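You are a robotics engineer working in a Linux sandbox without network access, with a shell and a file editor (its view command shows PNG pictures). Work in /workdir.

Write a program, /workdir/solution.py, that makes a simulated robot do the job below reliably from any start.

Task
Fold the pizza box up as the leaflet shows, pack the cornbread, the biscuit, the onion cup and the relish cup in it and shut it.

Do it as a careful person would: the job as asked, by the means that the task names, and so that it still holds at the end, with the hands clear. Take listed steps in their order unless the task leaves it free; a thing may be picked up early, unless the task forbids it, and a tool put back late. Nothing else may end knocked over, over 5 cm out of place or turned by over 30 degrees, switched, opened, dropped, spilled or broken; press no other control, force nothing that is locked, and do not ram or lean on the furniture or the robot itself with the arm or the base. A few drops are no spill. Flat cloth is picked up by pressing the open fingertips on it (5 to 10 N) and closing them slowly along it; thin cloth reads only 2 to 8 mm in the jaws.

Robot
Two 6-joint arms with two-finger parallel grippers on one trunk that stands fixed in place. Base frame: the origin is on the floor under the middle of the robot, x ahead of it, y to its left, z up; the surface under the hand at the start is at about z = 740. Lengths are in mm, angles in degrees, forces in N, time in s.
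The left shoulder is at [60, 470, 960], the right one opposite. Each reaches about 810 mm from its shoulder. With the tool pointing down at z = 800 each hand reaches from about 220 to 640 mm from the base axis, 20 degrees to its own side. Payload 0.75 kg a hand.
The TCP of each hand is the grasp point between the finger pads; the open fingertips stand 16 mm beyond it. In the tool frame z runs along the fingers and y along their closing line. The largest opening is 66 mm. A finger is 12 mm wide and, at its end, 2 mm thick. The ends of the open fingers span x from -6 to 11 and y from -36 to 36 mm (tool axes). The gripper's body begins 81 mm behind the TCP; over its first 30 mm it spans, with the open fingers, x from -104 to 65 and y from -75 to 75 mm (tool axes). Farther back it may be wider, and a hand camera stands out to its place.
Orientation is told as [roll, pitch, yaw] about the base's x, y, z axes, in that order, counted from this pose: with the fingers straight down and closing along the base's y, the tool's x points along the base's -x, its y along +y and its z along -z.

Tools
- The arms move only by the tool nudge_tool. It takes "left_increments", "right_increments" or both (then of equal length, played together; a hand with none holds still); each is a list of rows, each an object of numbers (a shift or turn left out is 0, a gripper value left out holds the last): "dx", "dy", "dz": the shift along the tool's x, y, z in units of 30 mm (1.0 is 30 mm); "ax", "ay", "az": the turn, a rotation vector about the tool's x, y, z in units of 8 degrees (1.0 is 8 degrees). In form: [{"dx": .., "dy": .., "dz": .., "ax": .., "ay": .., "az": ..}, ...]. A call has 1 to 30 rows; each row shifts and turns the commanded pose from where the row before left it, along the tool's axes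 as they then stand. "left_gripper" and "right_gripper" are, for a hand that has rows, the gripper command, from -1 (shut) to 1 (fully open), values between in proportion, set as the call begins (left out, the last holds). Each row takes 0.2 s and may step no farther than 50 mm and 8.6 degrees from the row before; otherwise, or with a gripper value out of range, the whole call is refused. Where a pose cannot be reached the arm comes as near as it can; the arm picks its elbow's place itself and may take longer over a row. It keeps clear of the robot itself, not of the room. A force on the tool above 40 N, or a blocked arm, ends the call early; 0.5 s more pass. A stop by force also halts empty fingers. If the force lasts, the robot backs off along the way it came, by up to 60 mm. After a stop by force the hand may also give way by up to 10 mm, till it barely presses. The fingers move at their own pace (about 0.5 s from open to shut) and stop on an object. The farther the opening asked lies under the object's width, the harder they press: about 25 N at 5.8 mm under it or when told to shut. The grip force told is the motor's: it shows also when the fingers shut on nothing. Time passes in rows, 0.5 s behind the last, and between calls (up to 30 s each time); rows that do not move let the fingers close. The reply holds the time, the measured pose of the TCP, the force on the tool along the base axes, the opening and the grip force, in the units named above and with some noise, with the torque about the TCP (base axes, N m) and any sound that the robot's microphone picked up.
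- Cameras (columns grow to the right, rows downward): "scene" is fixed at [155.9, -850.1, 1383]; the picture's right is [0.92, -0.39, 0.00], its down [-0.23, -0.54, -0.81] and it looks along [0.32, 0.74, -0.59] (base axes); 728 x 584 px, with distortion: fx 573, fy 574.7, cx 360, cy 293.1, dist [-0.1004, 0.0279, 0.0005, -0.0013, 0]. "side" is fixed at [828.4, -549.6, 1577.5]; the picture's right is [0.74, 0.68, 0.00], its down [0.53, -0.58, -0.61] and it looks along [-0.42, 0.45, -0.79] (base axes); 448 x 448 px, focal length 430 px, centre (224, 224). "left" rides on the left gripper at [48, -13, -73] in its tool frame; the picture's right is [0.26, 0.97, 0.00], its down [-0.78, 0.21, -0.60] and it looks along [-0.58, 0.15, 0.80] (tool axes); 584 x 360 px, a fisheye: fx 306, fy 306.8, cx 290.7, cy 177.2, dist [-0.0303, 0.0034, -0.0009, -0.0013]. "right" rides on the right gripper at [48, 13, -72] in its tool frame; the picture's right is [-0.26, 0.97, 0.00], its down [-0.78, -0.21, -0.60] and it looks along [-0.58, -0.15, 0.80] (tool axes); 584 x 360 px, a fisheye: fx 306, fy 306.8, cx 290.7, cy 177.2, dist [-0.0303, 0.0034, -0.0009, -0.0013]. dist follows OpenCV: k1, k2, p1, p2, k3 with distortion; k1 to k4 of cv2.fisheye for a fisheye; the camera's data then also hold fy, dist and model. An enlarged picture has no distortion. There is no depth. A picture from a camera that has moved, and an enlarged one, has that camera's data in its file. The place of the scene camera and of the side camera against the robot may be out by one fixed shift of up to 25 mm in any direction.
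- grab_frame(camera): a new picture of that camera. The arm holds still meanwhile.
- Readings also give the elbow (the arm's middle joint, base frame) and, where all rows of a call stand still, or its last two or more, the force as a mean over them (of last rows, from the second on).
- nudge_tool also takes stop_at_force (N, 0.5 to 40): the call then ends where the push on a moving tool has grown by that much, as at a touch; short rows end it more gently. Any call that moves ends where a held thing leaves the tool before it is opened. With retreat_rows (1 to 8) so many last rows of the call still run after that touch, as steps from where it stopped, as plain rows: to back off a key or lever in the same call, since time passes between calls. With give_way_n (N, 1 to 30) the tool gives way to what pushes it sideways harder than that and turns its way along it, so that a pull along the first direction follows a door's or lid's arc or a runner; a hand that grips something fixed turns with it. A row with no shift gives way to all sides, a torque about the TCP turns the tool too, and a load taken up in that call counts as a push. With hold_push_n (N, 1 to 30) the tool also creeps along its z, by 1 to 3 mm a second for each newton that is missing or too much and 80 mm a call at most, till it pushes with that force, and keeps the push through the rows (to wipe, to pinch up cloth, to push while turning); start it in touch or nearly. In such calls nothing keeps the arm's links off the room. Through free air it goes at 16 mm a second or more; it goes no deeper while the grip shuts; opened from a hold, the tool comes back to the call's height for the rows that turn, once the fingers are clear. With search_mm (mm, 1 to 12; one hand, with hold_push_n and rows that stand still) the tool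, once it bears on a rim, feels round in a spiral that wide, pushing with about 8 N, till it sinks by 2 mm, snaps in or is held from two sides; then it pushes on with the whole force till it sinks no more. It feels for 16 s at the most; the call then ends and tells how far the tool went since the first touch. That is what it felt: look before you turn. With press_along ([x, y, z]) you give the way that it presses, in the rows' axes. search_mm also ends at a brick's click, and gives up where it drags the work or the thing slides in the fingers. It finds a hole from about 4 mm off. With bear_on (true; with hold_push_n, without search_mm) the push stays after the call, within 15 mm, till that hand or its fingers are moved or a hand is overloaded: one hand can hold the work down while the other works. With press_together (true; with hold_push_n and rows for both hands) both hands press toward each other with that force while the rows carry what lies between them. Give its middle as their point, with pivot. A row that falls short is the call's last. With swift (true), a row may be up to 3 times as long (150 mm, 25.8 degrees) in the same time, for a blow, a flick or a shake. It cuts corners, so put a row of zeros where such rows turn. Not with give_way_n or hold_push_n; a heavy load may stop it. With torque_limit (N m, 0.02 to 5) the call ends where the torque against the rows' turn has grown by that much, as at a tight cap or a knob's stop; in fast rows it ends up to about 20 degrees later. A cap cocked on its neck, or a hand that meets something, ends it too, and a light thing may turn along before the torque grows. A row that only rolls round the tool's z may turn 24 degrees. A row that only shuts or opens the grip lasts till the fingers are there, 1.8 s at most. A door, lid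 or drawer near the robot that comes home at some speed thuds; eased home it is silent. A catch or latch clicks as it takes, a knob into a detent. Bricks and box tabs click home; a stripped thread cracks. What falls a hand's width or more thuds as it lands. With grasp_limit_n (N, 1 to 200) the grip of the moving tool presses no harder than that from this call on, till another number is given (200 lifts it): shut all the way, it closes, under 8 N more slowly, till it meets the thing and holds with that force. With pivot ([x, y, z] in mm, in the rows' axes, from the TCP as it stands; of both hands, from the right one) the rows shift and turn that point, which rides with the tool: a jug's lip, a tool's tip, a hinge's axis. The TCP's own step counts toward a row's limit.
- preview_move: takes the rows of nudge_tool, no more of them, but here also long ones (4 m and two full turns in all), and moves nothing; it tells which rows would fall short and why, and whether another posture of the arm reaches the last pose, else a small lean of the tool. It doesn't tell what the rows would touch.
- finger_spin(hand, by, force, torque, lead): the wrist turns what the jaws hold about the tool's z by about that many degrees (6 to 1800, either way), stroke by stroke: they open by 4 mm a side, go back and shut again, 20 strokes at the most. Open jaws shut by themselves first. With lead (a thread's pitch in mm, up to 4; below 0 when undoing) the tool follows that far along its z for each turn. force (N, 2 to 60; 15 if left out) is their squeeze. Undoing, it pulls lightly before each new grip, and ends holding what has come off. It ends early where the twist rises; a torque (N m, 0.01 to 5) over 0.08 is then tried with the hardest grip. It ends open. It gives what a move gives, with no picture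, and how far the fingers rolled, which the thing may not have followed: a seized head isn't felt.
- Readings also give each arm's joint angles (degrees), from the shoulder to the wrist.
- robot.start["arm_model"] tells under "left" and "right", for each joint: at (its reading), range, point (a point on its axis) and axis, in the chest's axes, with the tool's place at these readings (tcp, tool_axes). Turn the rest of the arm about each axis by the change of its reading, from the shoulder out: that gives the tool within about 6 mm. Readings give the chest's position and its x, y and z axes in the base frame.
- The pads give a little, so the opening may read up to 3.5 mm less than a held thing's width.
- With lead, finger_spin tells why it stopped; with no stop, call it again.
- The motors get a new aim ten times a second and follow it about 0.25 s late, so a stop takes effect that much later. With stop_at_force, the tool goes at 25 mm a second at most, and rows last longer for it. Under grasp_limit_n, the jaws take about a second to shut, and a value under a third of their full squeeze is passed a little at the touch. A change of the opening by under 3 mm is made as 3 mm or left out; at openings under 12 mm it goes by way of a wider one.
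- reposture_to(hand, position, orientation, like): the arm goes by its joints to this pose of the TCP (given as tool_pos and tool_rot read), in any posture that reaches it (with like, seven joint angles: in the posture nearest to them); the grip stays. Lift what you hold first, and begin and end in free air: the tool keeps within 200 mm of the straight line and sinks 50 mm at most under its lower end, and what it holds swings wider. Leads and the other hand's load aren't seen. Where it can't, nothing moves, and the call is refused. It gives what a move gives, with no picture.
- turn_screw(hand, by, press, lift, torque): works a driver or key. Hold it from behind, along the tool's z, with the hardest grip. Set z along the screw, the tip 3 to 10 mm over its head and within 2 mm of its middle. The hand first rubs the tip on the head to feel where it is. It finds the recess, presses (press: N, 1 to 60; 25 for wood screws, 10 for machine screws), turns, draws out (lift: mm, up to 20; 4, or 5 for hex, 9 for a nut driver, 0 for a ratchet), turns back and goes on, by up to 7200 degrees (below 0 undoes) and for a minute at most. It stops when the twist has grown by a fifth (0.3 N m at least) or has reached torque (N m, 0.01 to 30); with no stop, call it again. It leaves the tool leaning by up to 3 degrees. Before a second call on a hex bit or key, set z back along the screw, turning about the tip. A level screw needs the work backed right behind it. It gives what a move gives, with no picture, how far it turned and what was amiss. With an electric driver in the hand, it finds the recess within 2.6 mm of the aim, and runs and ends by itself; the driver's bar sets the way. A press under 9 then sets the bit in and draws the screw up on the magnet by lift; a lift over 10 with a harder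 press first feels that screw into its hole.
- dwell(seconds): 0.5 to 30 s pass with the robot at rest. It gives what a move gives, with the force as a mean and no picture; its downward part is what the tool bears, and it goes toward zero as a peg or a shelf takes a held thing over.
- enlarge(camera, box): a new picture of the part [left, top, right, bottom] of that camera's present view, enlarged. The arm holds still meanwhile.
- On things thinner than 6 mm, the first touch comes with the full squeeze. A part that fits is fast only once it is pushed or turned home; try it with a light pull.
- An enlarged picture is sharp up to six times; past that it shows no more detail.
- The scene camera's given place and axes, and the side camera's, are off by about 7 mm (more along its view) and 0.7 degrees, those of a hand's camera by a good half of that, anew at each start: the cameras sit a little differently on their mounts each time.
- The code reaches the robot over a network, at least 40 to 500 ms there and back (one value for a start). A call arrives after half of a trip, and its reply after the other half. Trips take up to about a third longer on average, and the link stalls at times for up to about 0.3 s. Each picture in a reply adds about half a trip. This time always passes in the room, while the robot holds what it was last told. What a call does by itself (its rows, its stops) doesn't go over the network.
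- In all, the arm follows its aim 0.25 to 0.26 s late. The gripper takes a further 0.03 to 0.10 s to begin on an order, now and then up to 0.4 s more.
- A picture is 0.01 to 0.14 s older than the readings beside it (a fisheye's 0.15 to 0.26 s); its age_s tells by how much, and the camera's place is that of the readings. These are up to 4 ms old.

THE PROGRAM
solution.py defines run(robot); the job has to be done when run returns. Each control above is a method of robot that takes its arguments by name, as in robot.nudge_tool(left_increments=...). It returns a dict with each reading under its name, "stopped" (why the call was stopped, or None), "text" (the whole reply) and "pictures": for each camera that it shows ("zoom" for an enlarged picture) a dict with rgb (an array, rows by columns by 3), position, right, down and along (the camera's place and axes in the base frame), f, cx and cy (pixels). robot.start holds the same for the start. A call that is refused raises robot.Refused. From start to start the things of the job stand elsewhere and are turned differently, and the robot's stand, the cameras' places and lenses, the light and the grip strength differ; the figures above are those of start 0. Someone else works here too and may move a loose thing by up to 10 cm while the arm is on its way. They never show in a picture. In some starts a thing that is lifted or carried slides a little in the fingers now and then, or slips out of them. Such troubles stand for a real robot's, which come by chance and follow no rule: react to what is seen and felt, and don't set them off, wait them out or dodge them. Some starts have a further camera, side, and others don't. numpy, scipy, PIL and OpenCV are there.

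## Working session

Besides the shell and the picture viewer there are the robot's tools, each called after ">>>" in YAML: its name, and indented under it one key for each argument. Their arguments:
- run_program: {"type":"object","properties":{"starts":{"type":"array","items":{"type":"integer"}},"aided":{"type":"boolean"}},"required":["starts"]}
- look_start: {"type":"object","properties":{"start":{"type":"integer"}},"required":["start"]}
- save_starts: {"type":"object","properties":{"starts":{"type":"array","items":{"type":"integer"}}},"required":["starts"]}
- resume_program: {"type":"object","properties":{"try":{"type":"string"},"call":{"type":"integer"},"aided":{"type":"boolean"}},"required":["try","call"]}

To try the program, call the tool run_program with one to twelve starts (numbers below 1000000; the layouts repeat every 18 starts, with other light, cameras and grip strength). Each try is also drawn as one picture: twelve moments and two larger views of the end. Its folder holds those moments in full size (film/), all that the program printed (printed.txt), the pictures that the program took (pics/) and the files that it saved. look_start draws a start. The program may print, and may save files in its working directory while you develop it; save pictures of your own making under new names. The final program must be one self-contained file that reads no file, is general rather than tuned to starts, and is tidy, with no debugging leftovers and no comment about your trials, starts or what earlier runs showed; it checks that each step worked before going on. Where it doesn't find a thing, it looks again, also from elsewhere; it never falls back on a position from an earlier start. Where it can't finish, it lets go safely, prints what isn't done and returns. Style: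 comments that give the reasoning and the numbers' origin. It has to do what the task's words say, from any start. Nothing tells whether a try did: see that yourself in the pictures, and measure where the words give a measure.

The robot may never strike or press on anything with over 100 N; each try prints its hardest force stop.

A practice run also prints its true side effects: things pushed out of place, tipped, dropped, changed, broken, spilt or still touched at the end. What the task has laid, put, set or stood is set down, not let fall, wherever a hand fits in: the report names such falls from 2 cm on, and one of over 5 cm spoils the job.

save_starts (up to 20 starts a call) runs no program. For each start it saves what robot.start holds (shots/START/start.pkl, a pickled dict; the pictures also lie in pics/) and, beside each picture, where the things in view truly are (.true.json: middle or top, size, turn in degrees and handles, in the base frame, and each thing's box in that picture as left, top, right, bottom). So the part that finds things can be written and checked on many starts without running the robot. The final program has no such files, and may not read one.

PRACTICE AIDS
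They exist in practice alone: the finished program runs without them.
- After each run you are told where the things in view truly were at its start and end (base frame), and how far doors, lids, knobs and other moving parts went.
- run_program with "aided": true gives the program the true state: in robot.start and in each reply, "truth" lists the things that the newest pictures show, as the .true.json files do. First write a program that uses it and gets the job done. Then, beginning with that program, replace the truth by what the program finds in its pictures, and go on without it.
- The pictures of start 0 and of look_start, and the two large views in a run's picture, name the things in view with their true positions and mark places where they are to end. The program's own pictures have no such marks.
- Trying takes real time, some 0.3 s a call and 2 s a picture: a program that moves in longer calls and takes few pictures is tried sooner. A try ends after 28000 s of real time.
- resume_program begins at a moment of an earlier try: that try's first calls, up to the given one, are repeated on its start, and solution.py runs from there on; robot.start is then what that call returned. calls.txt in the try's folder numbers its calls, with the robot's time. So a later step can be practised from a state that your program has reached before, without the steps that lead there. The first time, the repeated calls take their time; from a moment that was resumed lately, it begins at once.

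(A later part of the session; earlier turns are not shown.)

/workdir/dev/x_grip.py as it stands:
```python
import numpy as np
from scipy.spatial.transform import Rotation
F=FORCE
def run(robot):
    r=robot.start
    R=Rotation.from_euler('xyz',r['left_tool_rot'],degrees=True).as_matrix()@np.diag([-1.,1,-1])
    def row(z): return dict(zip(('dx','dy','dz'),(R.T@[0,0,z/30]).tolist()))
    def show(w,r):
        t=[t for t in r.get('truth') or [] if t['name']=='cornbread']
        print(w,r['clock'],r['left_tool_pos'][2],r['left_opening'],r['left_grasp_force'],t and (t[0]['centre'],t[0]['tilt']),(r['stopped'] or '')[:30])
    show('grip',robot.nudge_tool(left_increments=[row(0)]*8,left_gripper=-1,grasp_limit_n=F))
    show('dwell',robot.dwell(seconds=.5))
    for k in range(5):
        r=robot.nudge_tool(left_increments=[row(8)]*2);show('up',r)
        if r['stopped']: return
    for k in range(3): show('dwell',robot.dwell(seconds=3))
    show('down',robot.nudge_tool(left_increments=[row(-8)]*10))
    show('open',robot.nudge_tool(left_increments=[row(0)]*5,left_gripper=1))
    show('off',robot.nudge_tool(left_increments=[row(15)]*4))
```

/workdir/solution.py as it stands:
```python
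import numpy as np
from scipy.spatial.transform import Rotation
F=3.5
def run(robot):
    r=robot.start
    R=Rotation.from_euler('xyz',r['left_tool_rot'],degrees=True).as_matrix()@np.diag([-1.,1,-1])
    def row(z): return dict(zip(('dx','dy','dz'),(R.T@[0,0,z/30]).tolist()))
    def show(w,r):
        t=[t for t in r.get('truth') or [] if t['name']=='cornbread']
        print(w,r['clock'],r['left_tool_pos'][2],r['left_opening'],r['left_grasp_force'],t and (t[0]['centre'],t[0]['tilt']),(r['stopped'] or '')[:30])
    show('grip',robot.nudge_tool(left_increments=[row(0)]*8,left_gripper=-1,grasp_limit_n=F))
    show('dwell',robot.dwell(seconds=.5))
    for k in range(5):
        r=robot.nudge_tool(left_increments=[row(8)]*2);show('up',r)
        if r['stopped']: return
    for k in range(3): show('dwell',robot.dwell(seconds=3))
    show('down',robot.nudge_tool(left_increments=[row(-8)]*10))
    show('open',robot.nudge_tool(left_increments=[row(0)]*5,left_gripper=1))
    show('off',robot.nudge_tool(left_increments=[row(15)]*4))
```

```bash
cd /workdir && cat src/e_bench.py src/f_fold.py src/j_job.py
```

```text
# ------------------------------------------------------------ keeping track

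# The middle of what both arms reach on the board; the table under it is at 740.
WORK_MIDDLE = vec(425, -110, 740 + BOARD)
# Where each hand looks at the blank from: its tip's place from that middle, its turn
# about the vertical and its tilts about y and x.  They span the postures of the work.
CALIBRATION_POSES = {
    "right": [(-60, -330, 170, 80, 0, 10), (0, -380, 150, 90, 0, 35), (40, -260, 140, 90, 35, 0),
              (50, -120, 150, 140, 0, 0), (-80, -180, 80, 110, -10, 0),
              (-110, -60, 140, 90, -40, 0), (-110, -250, 130, 90, -40, 0),
              (-130, -200, 150, 10, 0, 0), (-120, -20, 160, -20, 0, 5)],
    "left": [(-90, 260, 130, 0, 0, -45), (-140, 170, 150, -10, 0, -10),
             (-60, 200, 90, -50, 0, -10), (-20, 150, 150, -60, -10, -17),
             (-130, 170, 130, -90, -25, -15), (40, 230, 150, -130, 0, -10),
             (0, 300, 130, -90, 0, -35), (-60, 260, 170, -80, 0, -10)]}


def doubts(place=0, height=0, pitch=0, yaw=0, creases=0):
    """Standard deviations for the box's values."""
    return Box(np.r_[place, place, height, pitch, pitch / 3, yaw, [creases] * (Box.SIZE - 6)])


class Bench:
    """The two arms, and what is known of the box between them."""

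    def __init__(self, robot):
        self.rig = Rig(robot)
        self.left, self.right = self.rig.arms["left"], self.rig.arms["right"]
        self.eyes = Eyes(self.rig)
        self.box = Box(np.r_[WORK_MIDDLE, np.zeros(Box.SIZE - 3)])
        self.board_edge = None
        self.wary = True  # whether a mere glance may break off a step

    def match(self, views, box):
        met, seen = self.eyes.agreement(views, box)
        return met.sum() / (seen.sum() + 1)

    def calibrate(self):
        """Find the blank and, on it, the errors of both arms and all cameras."""
        self.eyes, views = Eyes(self.rig), []
        for arm in (self.right, self.left):
            self.stand_back(arm, 400)
        for arm in (self.left, self.right):
            for *place, spin, about_y, about_x in CALIBRATION_POSES[arm.name]:
                aim = Aim(WORK_MIDDLE + place, turn(Y, about_y) @ turn(UP, spin) @ DOWN)
                arm.travel(arm.lean(aim, X, about_x))
                self.rig.wait(0.5)
                views.append(self.eyes.view(arm.name))
            self.eyes.find_fingertips([view for view in views if view.arm is arm])
            self.stand_back(arm, 400)
        for view in views:
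            view.settle(view.corrected(self.eyes.errors[view.camera], np.zeros(6)))
        views += [self.eyes.view(camera) for camera in self.rig.fixed_cameras]
        box, _ = self.eyes.search(views[::-2], self.box, 220, 20, 20)
        for view in views:  # uncalibrated, each picture puts the blank somewhere else
            view.jitter[:3] = box.origin - self.eyes.search([view], box, 70, 0, 10)[0].origin
        box, _ = self.eyes.fit(views, box, doubts(30, 3, yaw=5).values,
                               (15, 15, 8, 4, 2, 1.5), calibrate=True)
        # If the blank was moved meanwhile, no one calibration explains all pictures.
        astray = [view for view in views if norm(view.jitter[:3]) > 2.5]
        if len(astray) > 1 or self.match(views, box) < 0.75:
            raise StepFailed("the pictures of the blank do not agree")
        for arm in (self.left, self.right):
            arm.misreading = self.eyes.errors[arm.name][6:]
            arm.rest_here()
        self.box, self.board_edge = box, self.eyes.find_board_edge(views, box)

    def stand_back(self, arm, distance=None):
        """Lift the hand out of the work, to where its camera overlooks the box."""
        side = np.sign(SHOULDER[arm.name][1])
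        if distance is None:
            lid_begun = max(self.box[name] for name in LID_FLAPS) > 20
            distance = 400 if arm is self.right and lid_begun else 240
        _, y, z = self.box.origin
        arm.let_go()
        if arm.aim.point[2] < z + 110:
            arm.lift(z + 110 - arm.aim.point[2])
        aim = Aim(vec(370, y + side * distance, z + 240), ACROSS[arm.name])
        arm.travel(arm.lean(aim, X, -10 * side), OPEN)
        arm.confirm_command()

    def glance(self, *hands):
        return [self.eyes.view(camera) for camera in (*self.rig.fixed_cameras, *hands)]

    def check_still(self, arm):
        """Someone may have moved the box while the hand was on its way to it."""
        if self.wary:
            views = self.glance(arm.name)
            here, elsewhere = (self.eyes.search(views, self.box, reach, yaw_reach, 8)[1]
                               for reach, yaw_reach in ((8, 8 / 3), (104, 16)))
            if elsewhere > 1.25 * here + 5:
                raise StepFailed("the box has been moved")

    def look(self, *creases, hands=("left", "right"), lifted=False):
        """Bring the model up to date.  The named creases may stand at any angle."""
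        doubt = doubts(3, 3, 3, 2, 0.2) if lifted else doubts(8, 0, 0, 3, 0.2)
        for crease in (*creases, "back wall"):
            doubt[crease] = 4
        self.rig.wait(0.5)  # a picture is up to 0.26 s older than the readings beside it
        views, fits = self.glance(*hands), []
        for reach, yaw_reach, pitch in ((20, 4, 4), (128, 24, 8)):
            box, _ = self.eyes.search(views, self.box, reach, yaw_reach, pitch)
            if "lid" in creases:
                box = self.eyes.scan_lid(views, box)
            box, _ = self.eyes.fit(views, box, doubt.values, (8, 4))
            for crease in creases:
                box = self.eyes.scan(views, box, crease)
            box, _ = self.eyes.fit(views, box, doubt.values, (4, 2.5, 1.5))
            fits.append((self.match(views, box), box))
            if fits[-1][0] > 0.65:
                break
        match, box = max(fits, key=lambda fit: fit[0])
        if match < 0.45:
            raise StepFailed("the box is not to be made out")
        self.box = box


# ------------------------------------------------------------------ folding

# A crease springs back to 0.5 of the angle that it was bent to, or to 0.59 of it
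# when it has been held there for some 7 s.  So each fold is bent well past upright.
KEPT, SETTING_TIME = 0.59, 7
MID = CARD / 2  # the creases' axes lie in the middle of the card


def on_side(s, y, angle, radius):
    """Point of a side wall that stands at this angle, in box axes."""
    return vec(s * (HALF_WIDTH + radius * cos(angle)), y, MID + radius * sin(angle))


def on_inner_wall(x, front, top, inner, radius, off=0):
    """Point of the inner wall, or `off` it, for the three front creases' angles."""
    links = ((WALL, front), (WALL_TOP, front + top), (radius, front + top + inner),
             (off, front + top + inner - 90))
    return vec(x, HALF_LENGTH, MID) + sum(size * vec(0, cos(a), sin(a)) for size, a in links)


class Tray(Bench):
    """Folds the lower half of the box."""

    def hold_down(self, arm, point, axes, force, opening=OPEN):
        aim = self.box.aim(point, axes)
        arm.travel(raised(aim, 85), opening)
        arm.move(raised(aim, 6), step=12)
        self.check_still(arm)
        arm.move(aim, step=2)
        arm.press(-UP * force)

    def edge_x(self, y):
        return np.polyval(self.board_edge, y)

    @property
    def front_place(self):
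        """Where the left hand reaches the front wall best, with the lid on the board."""
        return max(385, self.edge_x(-250) + 65), -120

    def slide_blank(self, x, y):
        """Slide the blank under the fingertips, which hold it a little better than the
        board does: after their first 3 mm it follows them for three quarters of the way.
        To turn it takes two hands."""
        box, way = self.box, np.zeros(Box.SIZE)
        way[:2] = (x, y) - box.origin[:2]
        ears_in = max(box["near back ear"], box["far back ear"]) > 30  # then keep behind them
        holds = {self.right: ((-10, -165 if ears_in else -120, CARD + 1), turn(Y, -10) @ DOWN)}
        helping = (-10, 175, CARD + 1), self.left.radial(box.at(-10, 175, 0), 30)
        if abs(box.values[5]) > 2.5 and self.left.reaches(box.aim(*helping)):
            holds[self.left], way[5] = helping, -box.values[5]
        for arm, hold in holds.items():
            self.hold_down(arm, *hold, 10)
        self.box = Box(box.values + way)
        way[:2] += 3 * unit(way[:2])
        shares = steps(0, 1.3, 2 + int(norm(way[:2]) / 5 + abs(way[5])))
        self.rig.play({arm: [Box(box.values + way * k).aim(*hold, TIP, -UP * 10) for k in shares]
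                       for arm, hold in holds.items()})

    def roll(self):
        """Start both side creases.  Flat card offers no grip but where it overhangs: the
        left hand hooks that edge and rolls the blank up about the pinned far side, then
        pinches the near side and keeps it upright while it lays the base down again."""
        left, right, box, y = self.left, self.right, self.box, 65
        hook = finger(ACROSS["left"], -X)

        def reach(point, spot, ramp, wish):
            """The fingers' ramp under the card is as steep as the robot's platform allows."""
            for slope in np.arange(ramp, -12, -1):
                aim = left.lean(box.aim(point, turn(Y, -slope) @ ACROSS["left"], spot),
                                box.axes @ turn(Y, -slope) @ X, wish)
                if left.clears_platform(aim):
                    break
            return aim

        def edge(angle):
            # The near side lags: it bends by a sixth of the roll under the load.
            seated = min(1, angle / 25)
            point = vec(HALF_WIDTH, y, MID) + sum(size * vec(-cos(a), 0, sin(a)) for size, a in (
                (2 * HALF_WIDTH, angle), (43.5 - 12 * seated, 1.18 * angle),
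                (8.5 - 7 * seated, 1.18 * angle - 90)))
            return reach(point, hook, np.interp(angle, (4, 12), (13, 25)), -18 - angle / 8)

        self.hold_down(right, (102, -50, CARD + 1), turn(Y, 10) @ DOWN, 18)
        beside = reach((-152, y, -5), hook, 13, -18)
        left.travel(raised(beside, 65))
        left.move(beside, step=10)
        self.check_still(left)
        left.move(reach((-135, y, -6), hook, 13, -18), step=5)
        left.move(*map(edge, np.r_[1:6, 6:55:2]), step=10)
        left.close_onto_finger()
        self.check_grip(left, "the near side")
        self.rig.wait(2)
        right.press(ZERO)
        right.shift(box.axes @ vec(33, 0, 46), step=8)
        right.shift(vec(-5, -100, 80))
        left.move(reach((-HALF_WIDTH, y, 38), TIP, 0, -20), step=12)
        self.rig.wait(2)
        left.move(reach((-113, y, 32), TIP, 25, -20), step=8)
        left.jaws(OPEN)
        left.shift(vec(0, 40, 88))
        box["near side"], box["far side"], box["back wall"] = 46, 26, 8
        box.origin[1] += 8

    def check_grip(self, arm, what, layers=1):
        """One layer of card reads 2 mm in the jaws, the doubled front wall 8.4 mm."""
        least, most = (1, 7) if layers == 1 else (5, 13)
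        for _ in range(4):
            if least < arm.opening < most:
                return
            self.rig.wait(1)
        raise StepFailed(f"the {arm.name} hand does not hold {what}")

    def flatten_back(self):
        """A back wall that has risen in the roll would be in the way of the ears."""
        self.hold_down(self.right, (0, -143, CARD + 1), ACROSS["right"], 8)
        self.rig.wait(3)
        self.box["back wall"] = self.box["lid"] = 0

    def raise_side(self, s):
        """Push a side upright with one pad, then pinch it and bend it on by the wrist."""
        left, right, box, name = self.left, self.right, self.box, SIDE_NAME[s] + " side"
        pad = finger(ACROSS["right"], s * X, back=22)

        def at(angle, radius=31, spot=TIP):
            axes = turn(Y, s * (90 - max(angle, 80))) @ turn(X, 3 if s == FAR else 14)
            return box.aim(on_side(s, -62, angle, radius), axes @ ACROSS["right"], spot)

        astride = at(max(box[name], 26), WALL, pad)
        astride = astride._replace(point=astride.point + box.axes @ X * s * 17)
        right.travel(raised(astride, 70), OPEN)
        self.hold_down(left, (-10 * s, 70, CARD + 1), left.radial(box.at(0, 70, 0), 38), 18)
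        right.move(astride, step=8)
        right.move(*(at(a, WALL, pad) for a in np.linspace(max(box[name], 26), 93, 12)), step=6)
        right.close_onto_finger(at(90, spot=finger(ACROSS["right"], s * X)))
        self.check_grip(right, "the " + name)
        left.lift(30)
        left.move(left.aim._replace(point=box.at(-20, 130, 100)))
        right.move(*map(at, range(95, 141, 5)))  # at 140 the ears meet the end walls
        self.rig.wait(3)
        right.move(*map(at, range(134, 79, -6)))
        right.jaws(50)
        box[name] = 79

    def fold_ear(self, s, e):
        """Pinch an ear from above and swing it in by a roll of the wrist."""
        left, right, box = self.left, self.right, self.box
        name, most = f"{SIDE_NAME[s]} {END_NAME[e]} ear", 145 if e == FRONT else 150

        def at(angle):
            # The ear of a side that still leans out has to be lifted over the card.
            way = vec(-s * sin(angle), e * cos(angle), 0)
            hinge = vec(s * 94, e * 93, 30 + 5 * min(1, angle / 7) + 2 * sin(angle))
            return box.aim(hinge + 42 * way, tool_axes(-UP, np.cross(UP, -s * way)))

        # The left hand holds the front flap down, out of the right hand's swing.
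        if (s, e) == (FAR, FRONT):
            self.hold_down(left, (-45, 185, CARD + 1), left.radial(box.at(-45, 185, 0), 30), 16)
        else:
            self.hold_down(left, (66, 194, CARD + 1), turn(UP, -72) @ turn(Y, -37) @ DOWN, 22, 34)
        first = max(box[name], 0)
        right.travel(raised(at(first), 55), 40)
        right.move(at(first), step=10)
        right.jaws(0)
        self.check_grip(right, "the " + name)
        right.move(*map(at, steps(first, most, 22)))
        self.rig.wait(3 if e == FRONT else SETTING_TIME)
        right.move(*map(at, steps(most, 85, 10)))
        right.jaws(30)
        box[name] = 84

    def pinch_near_side(self):
        """Gives the grip's point and axes, in box axes."""
        grip = on_side(NEAR, 15, 80, 31), turn(Y, -10) @ ACROSS["right"]
        self.right.travel(raised(self.box.aim(*grip), 70), 40)
        self.right.move(self.box.aim(*grip), step=10)
        self.check_still(self.right)
        self.right.jaws(0)
        self.check_grip(self.right, "the near side")
        return grip

    def slide_by_side(self, x, y):
        grip = self.pinch_near_side()
        self.box.values[[0, 1, 5]] = x, y, 0
        self.right.move(self.box.aim(*grip), step=8)

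    def take_front_flap(self):
        """Lift the box by its near side, so that the left hand gets round the flat front
        flap, and set it down where that hand reaches it best."""
        left, right, box = self.left, self.right, self.box
        grip, axes = self.pinch_near_side()
        laid = Box(box.values)
        laid.values[[0, 1, 5]] = *self.front_place, 0

        def carried(base, share):
            tilt, pivot = turn(X, 14 * share) @ turn(Y, -3 * share), -HALF_LENGTH * Y
            return base.aim(pivot + tilt @ (grip - pivot) + UP * 20 * share, tilt @ axes)

        def flap(share):
            point = vec(0, 180, 78) * share + on_inner_wall(0, 28, 10.5, 10.5, 30) * (1 - share)
            return laid.aim(point, turn(X, -41 - 19 * share) @ DOWN)

        try:
            right.move(carried(box, 1), carried(laid, 1), step=8)
            self.box = laid
            left.travel(laid.aim((0, 250, 115), turn(X, -60) @ DOWN), OPEN)
            left.move(flap(1), step=8)
            left.jaws(0)
            self.check_grip(left, "the front flap")
            self.rig.play({right: [carried(laid, k) for k in steps(1, 0, 10)],
                           left: [flap(k) for k in steps(1, 0, 10)]})
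        finally:
            right.move(carried(self.box, 0), step=8)
        right.jaws(40)
        laid["front wall"], laid["wall top"], laid["inner wall"] = 24, 11, 11

    def hold_base(self):
        self.hold_down(self.right, (15, -42, 7), turn(X, 28) @ ACROSS["right"], 24, 44)

    def crease_front(self):
        """Break in the front wall's crease and the first crease of its top."""
        self.take_front_flap()
        self.stand_back(self.right)
        self.look(hands=["right"])
        self.hold_base()

        def bend(*stages):
            """Each stage: the front wall's angle, the bend at its top, and a push down
            the wall, which makes the first of the top's two creases take that bend."""
            def at(front, top, push):
                tilt = 90 - front - top
                axes = turn(X, -tilt) @ turn(Y, -np.interp(tilt, (0, 30), (23, 0))) @ DOWN
                return self.box.aim(on_inner_wall(0, front, top / 2, top / 2, 30), axes, TIP,
                                    -push * vec(0, cos(front), sin(front)))

            for start, end in zip(stages, stages[1:]):
                self.rig.play({self.left: [at(*stage) for stage in steps(start, end, 6)]})

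        bend((28, 21, 0), (35, 14, 0), (60, 14, 0), (84, 14, 4), (76, 26, 13), (62, 43, 13),
             (45, 65, 13), (20, 95, 10))
        self.rig.wait(3)
        bend((20, 95, 10), (25, 75, 0), (45, 52, 0), (38, 52, 0))
        self.left.jaws(30)
        self.left.lift(50)
        self.box["front wall"], self.box["wall top"], self.box["inner wall"] = 30, 53, 1

    def roll_inner_wall(self):
        """Tip the inner wall over the ears with one finger, pinch it against the front
        wall and press its tabs into the slots."""
        left, box = self.left, self.box

        def at(front, over, tilt, push_y, push_z, opening, off=2.5):
            axes = turn(X, -tilt) @ turn(Y, -np.interp(tilt, (0, 25), (29, 0))) @ DOWN
            top = min(over, 85)
            return box.aim(on_inner_wall(-48, front, top, over - top, 43, off), axes,
                           finger(DOWN, -Y, max(opening, 9)), (0, push_y, push_z))

        def advance(start, *stages):
            for *end, opening, count in stages:
                self.rig.play({left: [at(*stage, opening) for stage in steps(start, end, count)]},
                              {left: opening})
                start = end
            return start

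        self.hold_base()
        stage = box["front wall"], box["wall top"] + box["inner wall"], 32, 0, 0
        left.travel(raised(at(*stage, 58, off=15), 40), 58)
        left.move(at(*stage, 58, off=15), step=10)
        stage = advance(stage, (82, 80, 5, -3, -1, 58, 20), (81, 102, 0, 2, -7, 58, 8),
                        (78, 122, 0, 3, -8, 58, 8))
        # The wall now rides on the ears; a steady push draws the sides in till it sinks.
        self.wait_until(lambda: left.where(left.aim.spot)[2] < box.origin[2] + 48, 100,
                        "the inner wall sticks on the ears")
        advance(stage, (85, 140, 0, 3, -7, 48, 8), (89, 152, 0, 2, -5, 36, 6),
                (90, 165, 0, 0, -4, 22, 6), (90, 180, 0, 0, -4, 0, 4))
        self.wait_until(lambda: left.opening < 10, 40, "the inner wall does not close")
        self.check_grip(left, "both walls", layers=2)
        # The tabs stand on the base.  Dragging the wall down catches them in the slots.
        left.move(at(90, 180, 0, 13, -13, 9))
        self.rig.play({left: [at(90, 180, 0, 13, -13, w) for w in (12, 16, 20, 20)]}, {left: 20})
        self.rig.wait(3)
        left.move(at(90, 180, 0, 16, -18, 20))
        self.rig.wait(3)
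        left.press(ZERO)
        left.jaws(50)
        left.move(box.aim((-78, 95, 90), turn(Y, -29) @ DOWN))
        box["front wall"], box["wall top"], box["inner wall"] = 90, 90, 90
        for side in SIDE_NAME.values():
            box[side + " side"] = box[side + " front ear"] = 89
        self.press_tabs_home()

    def press_tabs_home(self):
        """Press on the wall's top with the flanks of both fingers till the tabs click."""
        left = self.left
        flank = self.box.aim((0, 91, 60), turn(X, -40) @ ACROSS["left"], vec(11.5, 0, 2))
        left.travel(raised(flank, 40), OPEN)
        left.move(flank, step=4)
        self.check_still(left)
        for force in (10, 18, 25, 29):
            left.press(-UP * force)
            self.rig.wait(4)

    def wait_until(self, ready, seconds, trouble):
        for _ in range(seconds // 4):
            self.rig.wait(4)
            if ready():
                return
        raise StepFailed(trouble)


# ------------------------------------------------------------------ the job

# `creases` are those that the step may leave at any angle; `first` is a step that
# puts the box where this one needs it.
Step = namedtuple("Step", "name act is_done creases first", defaults=((), None))
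TRIES = 4


class Job(Packer):
    def bent(self, least, *creases):
        return all(self.box[crease] > least for crease in creases)

    def fold(self, name, act, least, creases, first):
        return Step(name, act, partial(self.bent, least, *creases), creases, first)

    def shift(self, act, x, y, slack):
        """The step that slides the box to a place, unless it is within `slack` (x, y, yaw)."""
        return Step("slide the box into place", partial(act, x, y), lambda: np.all(
            np.abs(self.box.values[[0, 1, 5]] - (x, y, 0)) < slack))

    def is_shut(self):
        """Whether the lid lies level: a flap that was left outside would prop it up."""
        return abs(self.box["back wall"] + self.box["lid"] - 182) < 5

    def plan(self):
        """The leaflet's steps in their order.  The places are where both arms reach."""
        yield Step("find the blank", self.calibrate, lambda: self.board_edge is not None)
        # To be hooked, the blank has to overhang the board by 6 mm or more.
        x = min(402, self.edge_x(-140) + HALF_WIDTH + WALL - 12)
        yield self.fold("start the sides", self.roll, 10, ["far side", "near side"],
                        self.shift(self.slide_blank, x, -205, (5, 15, 4)))
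        in_reach = partial(self.shift, self.slide_blank, 388, -205)
        yield Step("lay the lid flat", self.flatten_back, lambda: self.box["back wall"] < 3)
        for s, slack in ((FAR, 22), (NEAR, 13)):
            side = SIDE_NAME[s] + " side"
            yield self.fold("raise the " + side, partial(self.raise_side, s), 70, [side],
                            in_reach((slack, 15, 5)))
        for e, s in ((BACK, NEAR), (BACK, FAR), (FRONT, NEAR), (FRONT, FAR)):
            ear = f"{SIDE_NAME[s]} {END_NAME[e]} ear"
            yield self.fold("fold in the " + ear, partial(self.fold_ear, s, e), 72, [ear],
                            in_reach((15, 15, 6)))
        yield Step("crease the front wall", self.crease_front,
                   lambda: self.box["wall top"] + self.box["inner wall"] > 35,
                   ["front wall", "inner wall"])
        yield Step("roll the inner wall into its slots", self.roll_inner_wall,
                   lambda: self.rig.clicks > 0 and self.bent(84, "front wall"),
                   ["front wall", "inner wall"],
                   self.shift(self.slide_by_side, *self.front_place, (22, 15, 6)))
        in_reach = self.shift(self.slide_by_front, *self.front_place, (22, 22, 7))
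        yield self.fold("bend up the lid's flaps", self.bend_lid_flaps, 60, LID_FLAPS, in_reach)
        for s in (FAR, NEAR):
            wing = SIDE_NAME[s] + " wing"
            yield self.fold(f"set the {wing} upright", partial(self.overbend_wing, s), 84, [wing],
                            in_reach)
        by_food = partial(self.shift, self.slide_by_front, max(380, self.edge_x(-60) + 60), -58)
        yield Step("crease the back wall", self.crease_back, partial(self.bent, 30, "back wall"),
                   ["back wall", "lid"], by_food((12, 12, 4)))
        for food in FOODS:
            yield Step("pack the " + food.name, partial(self.pack, food),
                       partial(self.is_packed, food), first=by_food((25, 20, 12)))
        yield Step("shut the lid", self.shut_lid, self.is_shut, ["back wall", "lid"],
                   by_food((25, 20, 12)))

    def take_stock(self, creases):
        """Stand back and look; if the box is not made out, look from elsewhere."""
        for distance in (None, 330, 200):
            try:
                self.stand_back(self.right)
                self.stand_back(self.left, distance)
                return self.look(*creases)
            except StepFailed as trouble:
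                print(f"Trouble (look at the box): {trouble}")
        raise StepFailed("lost sight of the box")

    def do(self, step):
        """Act, stand back and look, till the step is seen to be done."""
        for attempt in range(TRIES):
            if step.is_done():
                return
            if step.first:
                with suppress(StepFailed):  # a box that is not quite in place may still do
                    self.do(step.first)
            self.wary = attempt < TRIES - 1
            try:
                step.act()
            except StepFailed as trouble:
                print(f"Trouble ({step.name}): {trouble}")
                self.right.let_go()
                self.left.let_go()
            if self.board_edge is not None:
                self.take_stock(step.creases)
        if not step.is_done():
            raise StepFailed(f"could not {step.name}")


def run(robot):
    job = Job(robot)
    plan = job.plan()
    for step in plan:
        try:
            job.do(step)
        except StepFailed as trouble:
            for arm in (job.right, job.left):
                with suppress(StepFailed):
                    job.stand_back(arm)
            later = ["all the rest"] if job.board_edge is None else [rest.name for rest in plan]
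            print(f"Gave up: {trouble}.  Not done:", "; ".join([step.name] + later))
            return
    print("The box is folded, packed and shut.")
```

```bash
cd /workdir && cat src/d_food.py | head -40; sed 's/FORCE/5.0/' dev/x_grip.py > solution.py
```

```text
# -------------------------------------------------------------------- food

# Sizes, profiles and tints are as measured in the pictures.  A profile lists rings
# round the food as (inset, depth under its top).  A tint is the mean and the spread
# of log(red / blue) and of log(purple / green); glare bleaches both.  The slots (box
# axes) leave room for the fingers between the foods, and for the lid's flaps.
Food = namedtuple("Food", "name length width height is_round profile tint slot")
CUP_RIM = ((1.5, 0),)
FOODS = (Food("cornbread", 55, 50, 28, False, ((0.3, 1), (0.3, 27)),
              ((0.62, -0.125), (0.3, 0.07)), (-34, -40)),
         Food("biscuit", 52, 52, 27, True, ((6, 1), (3, 3), (1.5, 7), (1.5, 22), (3, 26)),
              ((0.25, -0.03), (0.22, 0.04)), (33, -40)),
         Food("onion cup", 49, 49, 28, True, CUP_RIM, ((-0.05, 0.24), (0.16, 0.12)), (-33, 28)),
         Food("relish cup", 49, 49, 28, True, CUP_RIM, ((-0.03, -0.2), (0.16, 0.12)), (33, 28)))


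def top_rim(food, count=48):
    """Points round the food's top, from its middle, and the way out at each."""
    angles = (np.arange(count) + 0.5) * 360 / count
    out = np.c_[cos(angles), sin(angles), 0 * angles]
    half = vec(food.width, food.length, 0) / 2
    if food.is_round:
        return out * half, out
    square = out / np.abs(out).max(1)[:, None]
    return square * half, np.trunc(square * 1.001)


def white_line(view, pixels, across, margin):
    """How clearly a cup's white rim, 3 mm wide, passes near each pixel (-1 to 1)."""
    def shade(mm):
        return sample(view.shade, pixels + across * mm)

    line = np.maximum(shade((margin - 1) / 2), shade((1 - margin) / 2))
    return sum(np.tanh((line - shade(side * (margin + 1.5))) / 0.2) for side in (-1, 1)) / 2


def colour_step(view, pixels, way):
    step = sample(view.colour, pixels - way) - sample(view.colour, pixels + way)
```

>>> resume_program:
  try: "064_start35"
  call: 596
  aided: true

```text
start 35: the program ran to its end; ended at 1134 s after 13 calls; force stops 0; side effects: none; picture: runs/067_start35/film.png
truly, at the start (base frame, mm): pizza box middle [439.0, -195.0, 753.0], turned -180.0 degrees; cornbread middle [319.0, 116.0, 766.0], turned -88.0 degrees; pizza box inside top [439.0, -197.0, 755.0], turned -180.0 degrees; biscuit middle [399.0, 137.0, 775.0], turned 90.0 degrees; onion cup middle [483.0, 163.0, 770.0], turned 83.0 degrees; relish cup middle [550.0, 136.0, 773.0], turned 84.0 degrees; pizza box right front ear middle [321.0, -73.0, 753.0], turned to -0.0 degrees (shut 90.0, open 0.0); pizza box right side middle [321.0, -196.0, 753.0], turned to 0.0 degrees (shut 90.0, open 0.0); pizza box front wall middle [439.0, -72.0, 753.0], turned to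 -0.0 degrees (shut 90.0, open 0.0); pizza box wall top middle [438.0, -42.0, 753.0], turned to 0.0 degrees (shut 90.0, open 0.0); black packing board middle [440.0, -217.0, 746.0], turned -90.0 degrees; pizza box inner wall middle [438.0, -13.0, 753.0], turned to 0.0 degrees (shut 90.0, open 0.0); sheet pan middle [418.0, 188.0, 757.0], turned 79.0 degrees; pizza box right back ear middle [322.0, -318.0, 753.0], turned to 0.0 degrees (shut 90.0, open 0.0); pizza box back wall middle [440.0, -318.0, 753.0], turned to 0.0 degrees (shut 90.0, open 0.0); pizza box left front ear middle [557.0, -72.0, 753.0], turned to -0.0 degrees (shut 90.0, open 0.0)
truly, at the end (base frame, mm): pizza box middle [379.0, -59.0, 754.0], turned -179.0 degrees; cornbread middle [328.0, 110.0, 766.0], turned -87.0 degrees; pizza box inside top [379.0, -60.0, 755.0], turned -179.0 degrees; biscuit middle [399.0, 137.0, 775.0], turned 90.0 degrees; onion cup middle [482.0, 164.0, 770.0], turned 83.0 degrees; relish cup middle [547.0, 137.0, 773.0], turned 85.0 degrees; pizza box wall top middle [378.0, 35.0, 806.0], turned to 95.0 degrees (shut 90.0, open 0.0); pizza box front wall middle [378.0, 38.0, 780.0], turned to 89.5 degrees (shut 90.0, open 0.0); pizza box inner wall middle [378.0, 31.0, 780.0], turned to 84.2 degrees (shut 90.0, open 0.0); sheet pan middle [417.0, 188.0, 757.0], turned 79.0 degrees; pizza box lid flap middle [382.0, -299.0, 945.0], turned to 78.3 degrees (shut 90.0, open 0.0); pizza box right side middle [287.0, -60.0, 780.0], turned to 89.8 degrees (shut 90.0, open 0.0); pizza box left side middle [470.0, -57.0, 780.0], turned to 89.8 degrees (shut 90.0, open 0.0); pizza box lid middle [381.0, -255.0, 858.0], turned to 11.3 degrees (shut 90.0, open 0.0); pizza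 box right lid wing middle [296.0, -242.0, 874.0], turned to 96.3 degrees (shut 90.0, open 0.0); pizza box right back ear middle [318.0, -153.0, 780.0], turned to 88.8 degrees (shut 90.0, open 0.0)
truly, parts that move: pizza box right front ear turns from 90 (shut) to 0 (open) degrees: -0 at the start, -0 to -0 on the way, -0 at the end; pizza box right side turns from 90 (shut) to 0 (open) degrees: 0 at the start, 0 to 89.8 on the way, 89.8 at the end; pizza box front wall turns from 90 (shut) to 0 (open) degrees: -0 at the start, -0 to 89.5 on the way, 89.5 at the end; pizza box wall top turns from 90 (shut) to 0 (open) degrees: 0 at the start, 0 to 95 on the way, 95 at the end; pizza box inner wall turns from 90 (shut) to 0 (open) degrees: 0 at the start, 0 to 84.2 on the way, 84.2 at the end; pizza box right back ear turns from 90 (shut) to 0 (open) degrees: 0 at the start, 0 to 88.8 on the way, 88.8 at the end; pizza box back wall turns from 90 (shut) to 0 (open) degrees: 0 at the start, 0 to 0 on the way, 0 at the end; pizza box left front ear turns from 90 (shut) to 0 (open) degrees: -0 at the start, -0 to -0 on the way, -0 at the end
grip 1110.4 786.3 48.4 3.3 ([322.0, 116.0, 766.0], 0) 
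dwell 1111.5 786.6 48.4 3.9 ([322.0, 116.0, 767.0], 0) 
up 1112.6 800.4 48.4 4.0 ([321.0, 117.0, 781.0], 0) 
up 1113.6 815.2 48.4 3.8 ([321.0, 118.0, 795.0], 0) 
up 1114.6 831.9 48.4 3.8 ([322.0, 118.0, 812.0], 0) 
up 1115.7 847.7 48.4 3.8 ([322.0, 119.0, 828.0], 0) 
up 1116.7 863.1 48.4 3.4 ([322.0, 119.0, 843.0], 0) 
dwell 1120.3 864.8 48.4 3.9 ([322.0, 119.0, 845.0], 0) 
dwell 1124.0 865.9 48.4 3.0 ([323.0, 118.0, 846.0], 0) 
dwell 1127.6 866.6 48.4 3.5 ([323.0, 118.0, 847.0], 0) 
down 1130.2 798.3 48.4 3.7 ([328.0, 110.0, 778.0], 2) 
open 1132.1 797.3 66.0 0.0 ([328.0, 110.0, 766.0], 0) 
off 1133.5 843.4 66.0 0.1 ([328.0, 110.0, 766.0], 0)
```

```bash
cd /workdir; sed 's/FORCE/10.0/' dev/x_grip.py > solution.py; cat dev/putstat.py; cat dev/wrap.py
```

```text
exec(open('/workdir/dev/off.py').read())
for d in sorted(glob.glob('/workdir/runs/'+sys.argv[1])):
    L=pickle.load(open(d+'/log.pkl','rb'));C=L['calls'];byn={c['n']:i for i,c in enumerate(C)}
    for s in L.get('stills',[]):
        i=byn.get(s['n']+1)
        if i and 'pack' in [l[0] for l in C[i]['line']]:
            j=i
            while C[j+1]['left_grasp_force']>1: j+=1
            e=lambda c:c['at']['left']-c['aims']['left'][0]
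            t=min([t for t in C[j]['truth'] or [] if t['name'] in [f.name for f in FOODS]],key=lambda t:norm(vec(*t['centre'])-C[j]['at']['left']),default={})
            print(d[-7:],t.get('name','')[:5],e(C[i-1]),e(C[j]),'op',C[i-1]['left_opening'],C[j]['left_opening'],'f',max(c['left_grasp_force'] for c in C[i:j+1]),t.get('centre'),t.get('tilt'))

# ======== DEV WRAPPER
import pickle as _pk, traceback as _tb, time as _tm
np.set_printoptions(precision=1,suppress=True,linewidth=220)
_LOG=dict(pics=[],states={},looks=[],calls=[]);_N=[0];_T={}
_TN={'near side':'right side','far side':'left side','near front ear':'right front ear','far front ear':'left front ear','near back ear':'right back ear','far back ear':'left back ear','near wing':'right lid wing','far wing':'left lid wing'}
_ab=lambda n:{'far wing':'fwg'}.get(n,''.join(w[0] for w in n.split()))
_call=Rig.call
def _c(self,control,**a):
    t=_tm.time();_call(self,control,**a);k=a.get('camera',control);_T[k]=_T.get(k,0)+_tm.time()-t;_N[0]+=1;r=self.reply
    lite={k:v for k,v in r.items() if k!='pictures'}
    if control=='grab_frame':
        c=a['camera'];_LOG['pics'].append(dict(lite,n=_N[0],camera=c,pictures={c:{k:v for k,v in r['pictures'][c].items() if k!='rgb'}}))
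    else:
        lite.pop('truth',0);_LOG['calls'].append(dict(lite,n=_N[0],aims={h:tuple(m.aim) for h,m in self.arms.items()},sent={h:(m.sent,m.lead) for h,m in self.arms.items()},at={h:m.where(m.aim.spot) for h,m in self.arms.items()},moved=[h for h in self.arms if h+'_increments' in a],line=[(f.name,f.lineno) for f in _tb.extract_stack() if hasattr(Job,f.name)],truth=r.get('truth'),box=None if _JOB.box is None else _JOB.box.values.copy()))
    ex=[l for l in r['text'].split('\n') if l.startswith('heard') or 'out of reach' in l]
    if r['stopped'] or ex: print('  !!',_N[0],(r['stopped'] or '')[:110],ex)
Rig.call=_c
def _truth(pics):
    T={t['name'].replace('pizza box ',''):t for p in pics for t in p.get('truth') or []}
    return T,{p.name:T[_TN.get(p.name,p.name)]['now'] for p in PANELS[1:] if _TN.get(p.name,p.name) in T}
_M=[0];_match=Job.match
def _m(self,*a):
    _M[0]=_match(self,*a);return _M[0]
Job.match=_m
if hasattr(Job,'look'):
    _look=Job.look
    def _l(self,*a,**k):
        i=len(_LOG['pics']);e=dict(n=_N[0],before=self.box.values.copy(),args=a,kw=k,first=i,errors=dict(self.eyes.errors),by=_tb.extract_stack()[-2].name);_LOG['looks'].append(e)
        try: return _look(self,*a,**k)
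        finally:
            e.update(last=len(_LOG['pics']),after=self.box.values.copy());T,A=_truth(_LOG['pics'][i:]);t=T.get('pizza box',{});b=self.box
            print(_N[0],'m%.2f'%_M[0],b.values[[0,1,5]],t.get('centre',[])[:2],t.get('yaw',0)%360-180,' '.join(f"{_ab(p.name)}={b[p.name]:.0f}"+(f"/{A[p.name]:.0f}" if abs(A.get(p.name,b[p.name])-b[p.name])>1.5 else '') for p in PANELS[1:] if p.name in a or abs(A.get(p.name,b[p.name])-b[p.name])>6))
    Job.look=_l
_S=[];_search=Eyes.search
def _s(self,*a):
    r=_search(self,*a);_S.append(r);return r
Eyes.search=_s;_still=Job.check_still
def _cs(self,arm):
    _S.clear();i=len(_LOG['pics'])
    try: _still(self,arm)
    finally:
        if len(_S)==2:
            _LOG.setdefault('stills',[]).append(dict(n=_N[0],first=i,last=len(_LOG['pics']),box=self.box.values.copy(),scores=[s for _,s in _S]))
            if _S[1][1]>1.15*_S[0][1]: print('  still?',_N[0],round(_S[0][1]),round(_S[1][1]),(_S[1][0].values-self.box.values)[[0,1,5]])
Job.check_still=_cs;_ff=find_food
def find_food(food,views,box,middle,reach):
    F=_ff(food,views,box,middle,reach);t=_truth(_LOG['pics'][-len(views):])[0].get(food.name);m,p=F[0]
    e=None if t is None else p[:3]-t['centre']-_OFF-UP*14
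    _LOG.setdefault('foods',[]).append(dict(n=_N[0],food=food.name,last=len(_LOG['pics']),first=len(_LOG['pics'])-len(views),box=box.values.copy(),middle=middle,reach=reach,finds=F,error=e))
    if m<.25 or (e is not None and norm(e)>9) or (reach[0]<150 and norm((p-middle)[:2])>7): print('  food',_N[0],food.name,'m%.2f'%m,'err',e,'from',(p[:3]-middle[:3]))
    return F
_OFF=np.zeros(3);_cal=Job.calibrate
def _c2(self):
    _cal(self);t=_truth(_LOG['pics'][-2:])[0].get('pizza box')
    if t: _OFF[:]=self.box.origin-vec(*t['centre'][:2],752);print('gauge',_OFF)
Job.calibrate=_c2
def _save(j):
    return _pk.dumps(dict(errors=j.eyes.errors,box=None if j.box is None else j.box.values,arms={h:(tuple(a.aim),a.sent,a.lead,a.misreading) for h,a in j.rig.arms.items()},places={f.name:p for f,p in j.places.items()},rest={k:v for k,v in vars(j).items() if k not in('rig','left','right','eyes','box','places','mistaken')}))
def _load(j,s):
    s=_pk.loads(s);j.eyes.errors=s['errors'];j.box=None if s['box'] is None else Box(s['box']);vars(j).update(s['rest']);j.places={f:s['places'][f.name] for f in FOODS if f.name in s.get('places',{})}
    for h,(aim,*r) in s['arms'].items(): a=j.rig.arms[h];a.aim=Aim(*aim);a.sent,a.lead,a.misreading=r;a.is_guessed=False
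def run(robot):
    try: _run(robot)
    except Exception as e: print('WRAPPER',repr(e))
    print('\n'*3000)
def _run(robot):
    global _JOB
    robot.start.setdefault('pictures',{});_JOB=j=Job(robot);go=_FROM is None;t0=_tm.time()
    if _STATE: _load(j,bytes.fromhex(_STATE));_N[0]=_CALL;j.rig.fixed_cameras=[c for c in j.eyes.errors if c not in SHOULDER]
    if _NOSIDE: j.rig.fixed_cameras=['scene']
    try:
        for step in j.plan():
            name=step.name
            go=go or _FROM in name
            if not go: continue
            _LOG['states'][name]=(_N[0],_save(j));print('=',name.replace('the ','')[-14:],end=' ')
            if _TO and _TO in name: break
            j.do(step)
        else: print('== ALL DONE',_N[0],'real%.0f'%(_tm.time()-t0))
    except Exception as e:
        print('FAILED',_N[0],repr(e),[(f.name,f.lineno) for f in _tb.extract_tb(e.__traceback__)][1:])
        for c in j.eyes.errors: j.rig.call('grab_frame',camera=c)
    print({k:round(v) for k,v in _T.items()},'cpu',round(_tm.process_time()))
    _LOG['states']['end']=(_N[0],_save(j));_pk.dump(_LOG,open('log.pkl','wb'))
```

>>> resume_program:
  try: "064_start35"
  call: 596
  aided: true

```text
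start 35: the program ran to its end; ended at 1133 s after 13 calls; force stops 0; side effects: none; picture: runs/068_start35/film.png
truly, at the start (base frame, mm): pizza box middle [439.0, -195.0, 753.0], turned -180.0 degrees; cornbread middle [319.0, 116.0, 766.0], turned -88.0 degrees; pizza box inside top [439.0, -197.0, 755.0], turned -180.0 degrees; biscuit middle [399.0, 137.0, 775.0], turned 90.0 degrees; onion cup middle [483.0, 163.0, 770.0], turned 83.0 degrees; relish cup middle [550.0, 136.0, 773.0], turned 84.0 degrees; pizza box right front ear middle [321.0, -73.0, 753.0], turned to -0.0 degrees (shut 90.0, open 0.0); pizza box right side middle [321.0, -196.0, 753.0], turned to 0.0 degrees (shut 90.0, open 0.0); pizza box front wall middle [439.0, -72.0, 753.0], turned to -0.0 degrees (shut 90.0, open 0.0); pizza box wall top middle [438.0, -42.0, 753.0], turned to 0.0 degrees (shut 90.0, open 0.0); black packing board middle [440.0, -217.0, 746.0], turned -90.0 degrees; pizza box inner wall middle [438.0, -13.0, 753.0], turned to 0.0 degrees (shut 90.0, open 0.0); sheet pan middle [418.0, 188.0, 757.0], turned 79.0 degrees; pizza box right back ear middle [322.0, -318.0, 753.0], turned to 0.0 degrees (shut 90.0, open 0.0); pizza box back wall middle [440.0, -318.0, 753.0], turned to 0.0 degrees (shut 90.0, open 0.0); pizza box left front ear middle [557.0, -72.0, 753.0], turned to -0.0 degrees (shut 90.0, open 0.0)
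truly, at the end (base frame, mm): pizza box middle [379.0, -59.0, 754.0], turned -179.0 degrees; cornbread middle [328.0, 110.0, 766.0], turned -87.0 degrees; pizza box inside top [379.0, -60.0, 755.0], turned -179.0 degrees; biscuit middle [399.0, 137.0, 775.0], turned 90.0 degrees; onion cup middle [482.0, 164.0, 770.0], turned 83.0 degrees; relish cup middle [547.0, 137.0, 773.0], turned 85.0 degrees; pizza box wall top middle [378.0, 35.0, 806.0], turned to 95.0 degrees (shut 90.0, open 0.0); pizza box front wall middle [378.0, 38.0, 780.0], turned to 89.5 degrees (shut 90.0, open 0.0); pizza box inner wall middle [378.0, 31.0, 780.0], turned to 84.2 degrees (shut 90.0, open 0.0); sheet pan middle [417.0, 188.0, 757.0], turned 79.0 degrees; pizza box lid flap middle [382.0, -299.0, 945.0], turned to 78.3 degrees (shut 90.0, open 0.0); pizza box right side middle [287.0, -60.0, 780.0], turned to 89.8 degrees (shut 90.0, open 0.0); pizza box left side middle [470.0, -57.0, 780.0], turned to 89.8 degrees (shut 90.0, open 0.0); pizza box lid middle [381.0, -255.0, 858.0], turned to 11.3 degrees (shut 90.0, open 0.0); pizza box right lid wing middle [296.0, -242.0, 874.0], turned to 96.3 degrees (shut 90.0, open 0.0); pizza box right back ear middle [318.0, -153.0, 780.0], turned to 88.8 degrees (shut 90.0, open 0.0)
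truly, parts that move: pizza box right front ear turns from 90 (shut) to 0 (open) degrees: -0 at the start, -0 to -0 on the way, -0 at the end; pizza box right side turns from 90 (shut) to 0 (open) degrees: 0 at the start, 0 to 89.8 on the way, 89.8 at the end; pizza box front wall turns from 90 (shut) to 0 (open) degrees: -0 at the start, -0 to 89.5 on the way, 89.5 at the end; pizza box wall top turns from 90 (shut) to 0 (open) degrees: 0 at the start, 0 to 95 on the way, 95 at the end; pizza box inner wall turns from 90 (shut) to 0 (open) degrees: 0 at the start, 0 to 84.2 on the way, 84.2 at the end; pizza box right back ear turns from 90 (shut) to 0 (open) degrees: 0 at the start, 0 to 88.8 on the way, 88.8 at the end; pizza box back wall turns from 90 (shut) to 0 (open) degrees: 0 at the start, 0 to 0 on the way, 0 at the end; pizza box left front ear turns from 90 (shut) to 0 (open) degrees: -0 at the start, -0 to -0 on the way, -0 at the end
grip 1110.2 786.2 47.1 8.6 ([321.0, 116.0, 767.0], 0) 
dwell 1111.3 786.4 47.1 9.0 ([322.0, 116.0, 767.0], 0) 
up 1112.4 800.5 47.1 9.0 ([321.0, 117.0, 781.0], 0) 
up 1113.4 815.9 47.1 9.1 ([321.0, 118.0, 796.0], 0) 
up 1114.5 831.5 47.1 9.1 ([321.0, 118.0, 812.0], 0) 
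up 1115.5 847.4 47.1 9.1 ([322.0, 119.0, 828.0], 0) 
up 1116.5 863.6 47.1 8.7 ([322.0, 119.0, 844.0], 0) 
dwell 1120.2 864.9 47.1 9.2 ([322.0, 118.0, 845.0], 0) 
dwell 1123.8 865.9 47.1 8.3 ([323.0, 118.0, 846.0], 1) 
dwell 1127.4 866.6 47.1 8.8 ([323.0, 118.0, 847.0], 1) 
down 1130.0 798.5 47.1 9.0 ([328.0, 111.0, 779.0], 2) 
open 1131.9 798.2 66.0 0.1 ([328.0, 110.0, 766.0], 0) 
off 1133.3 843.8 66.0 0.0 ([328.0, 110.0, 766.0], 0)
```

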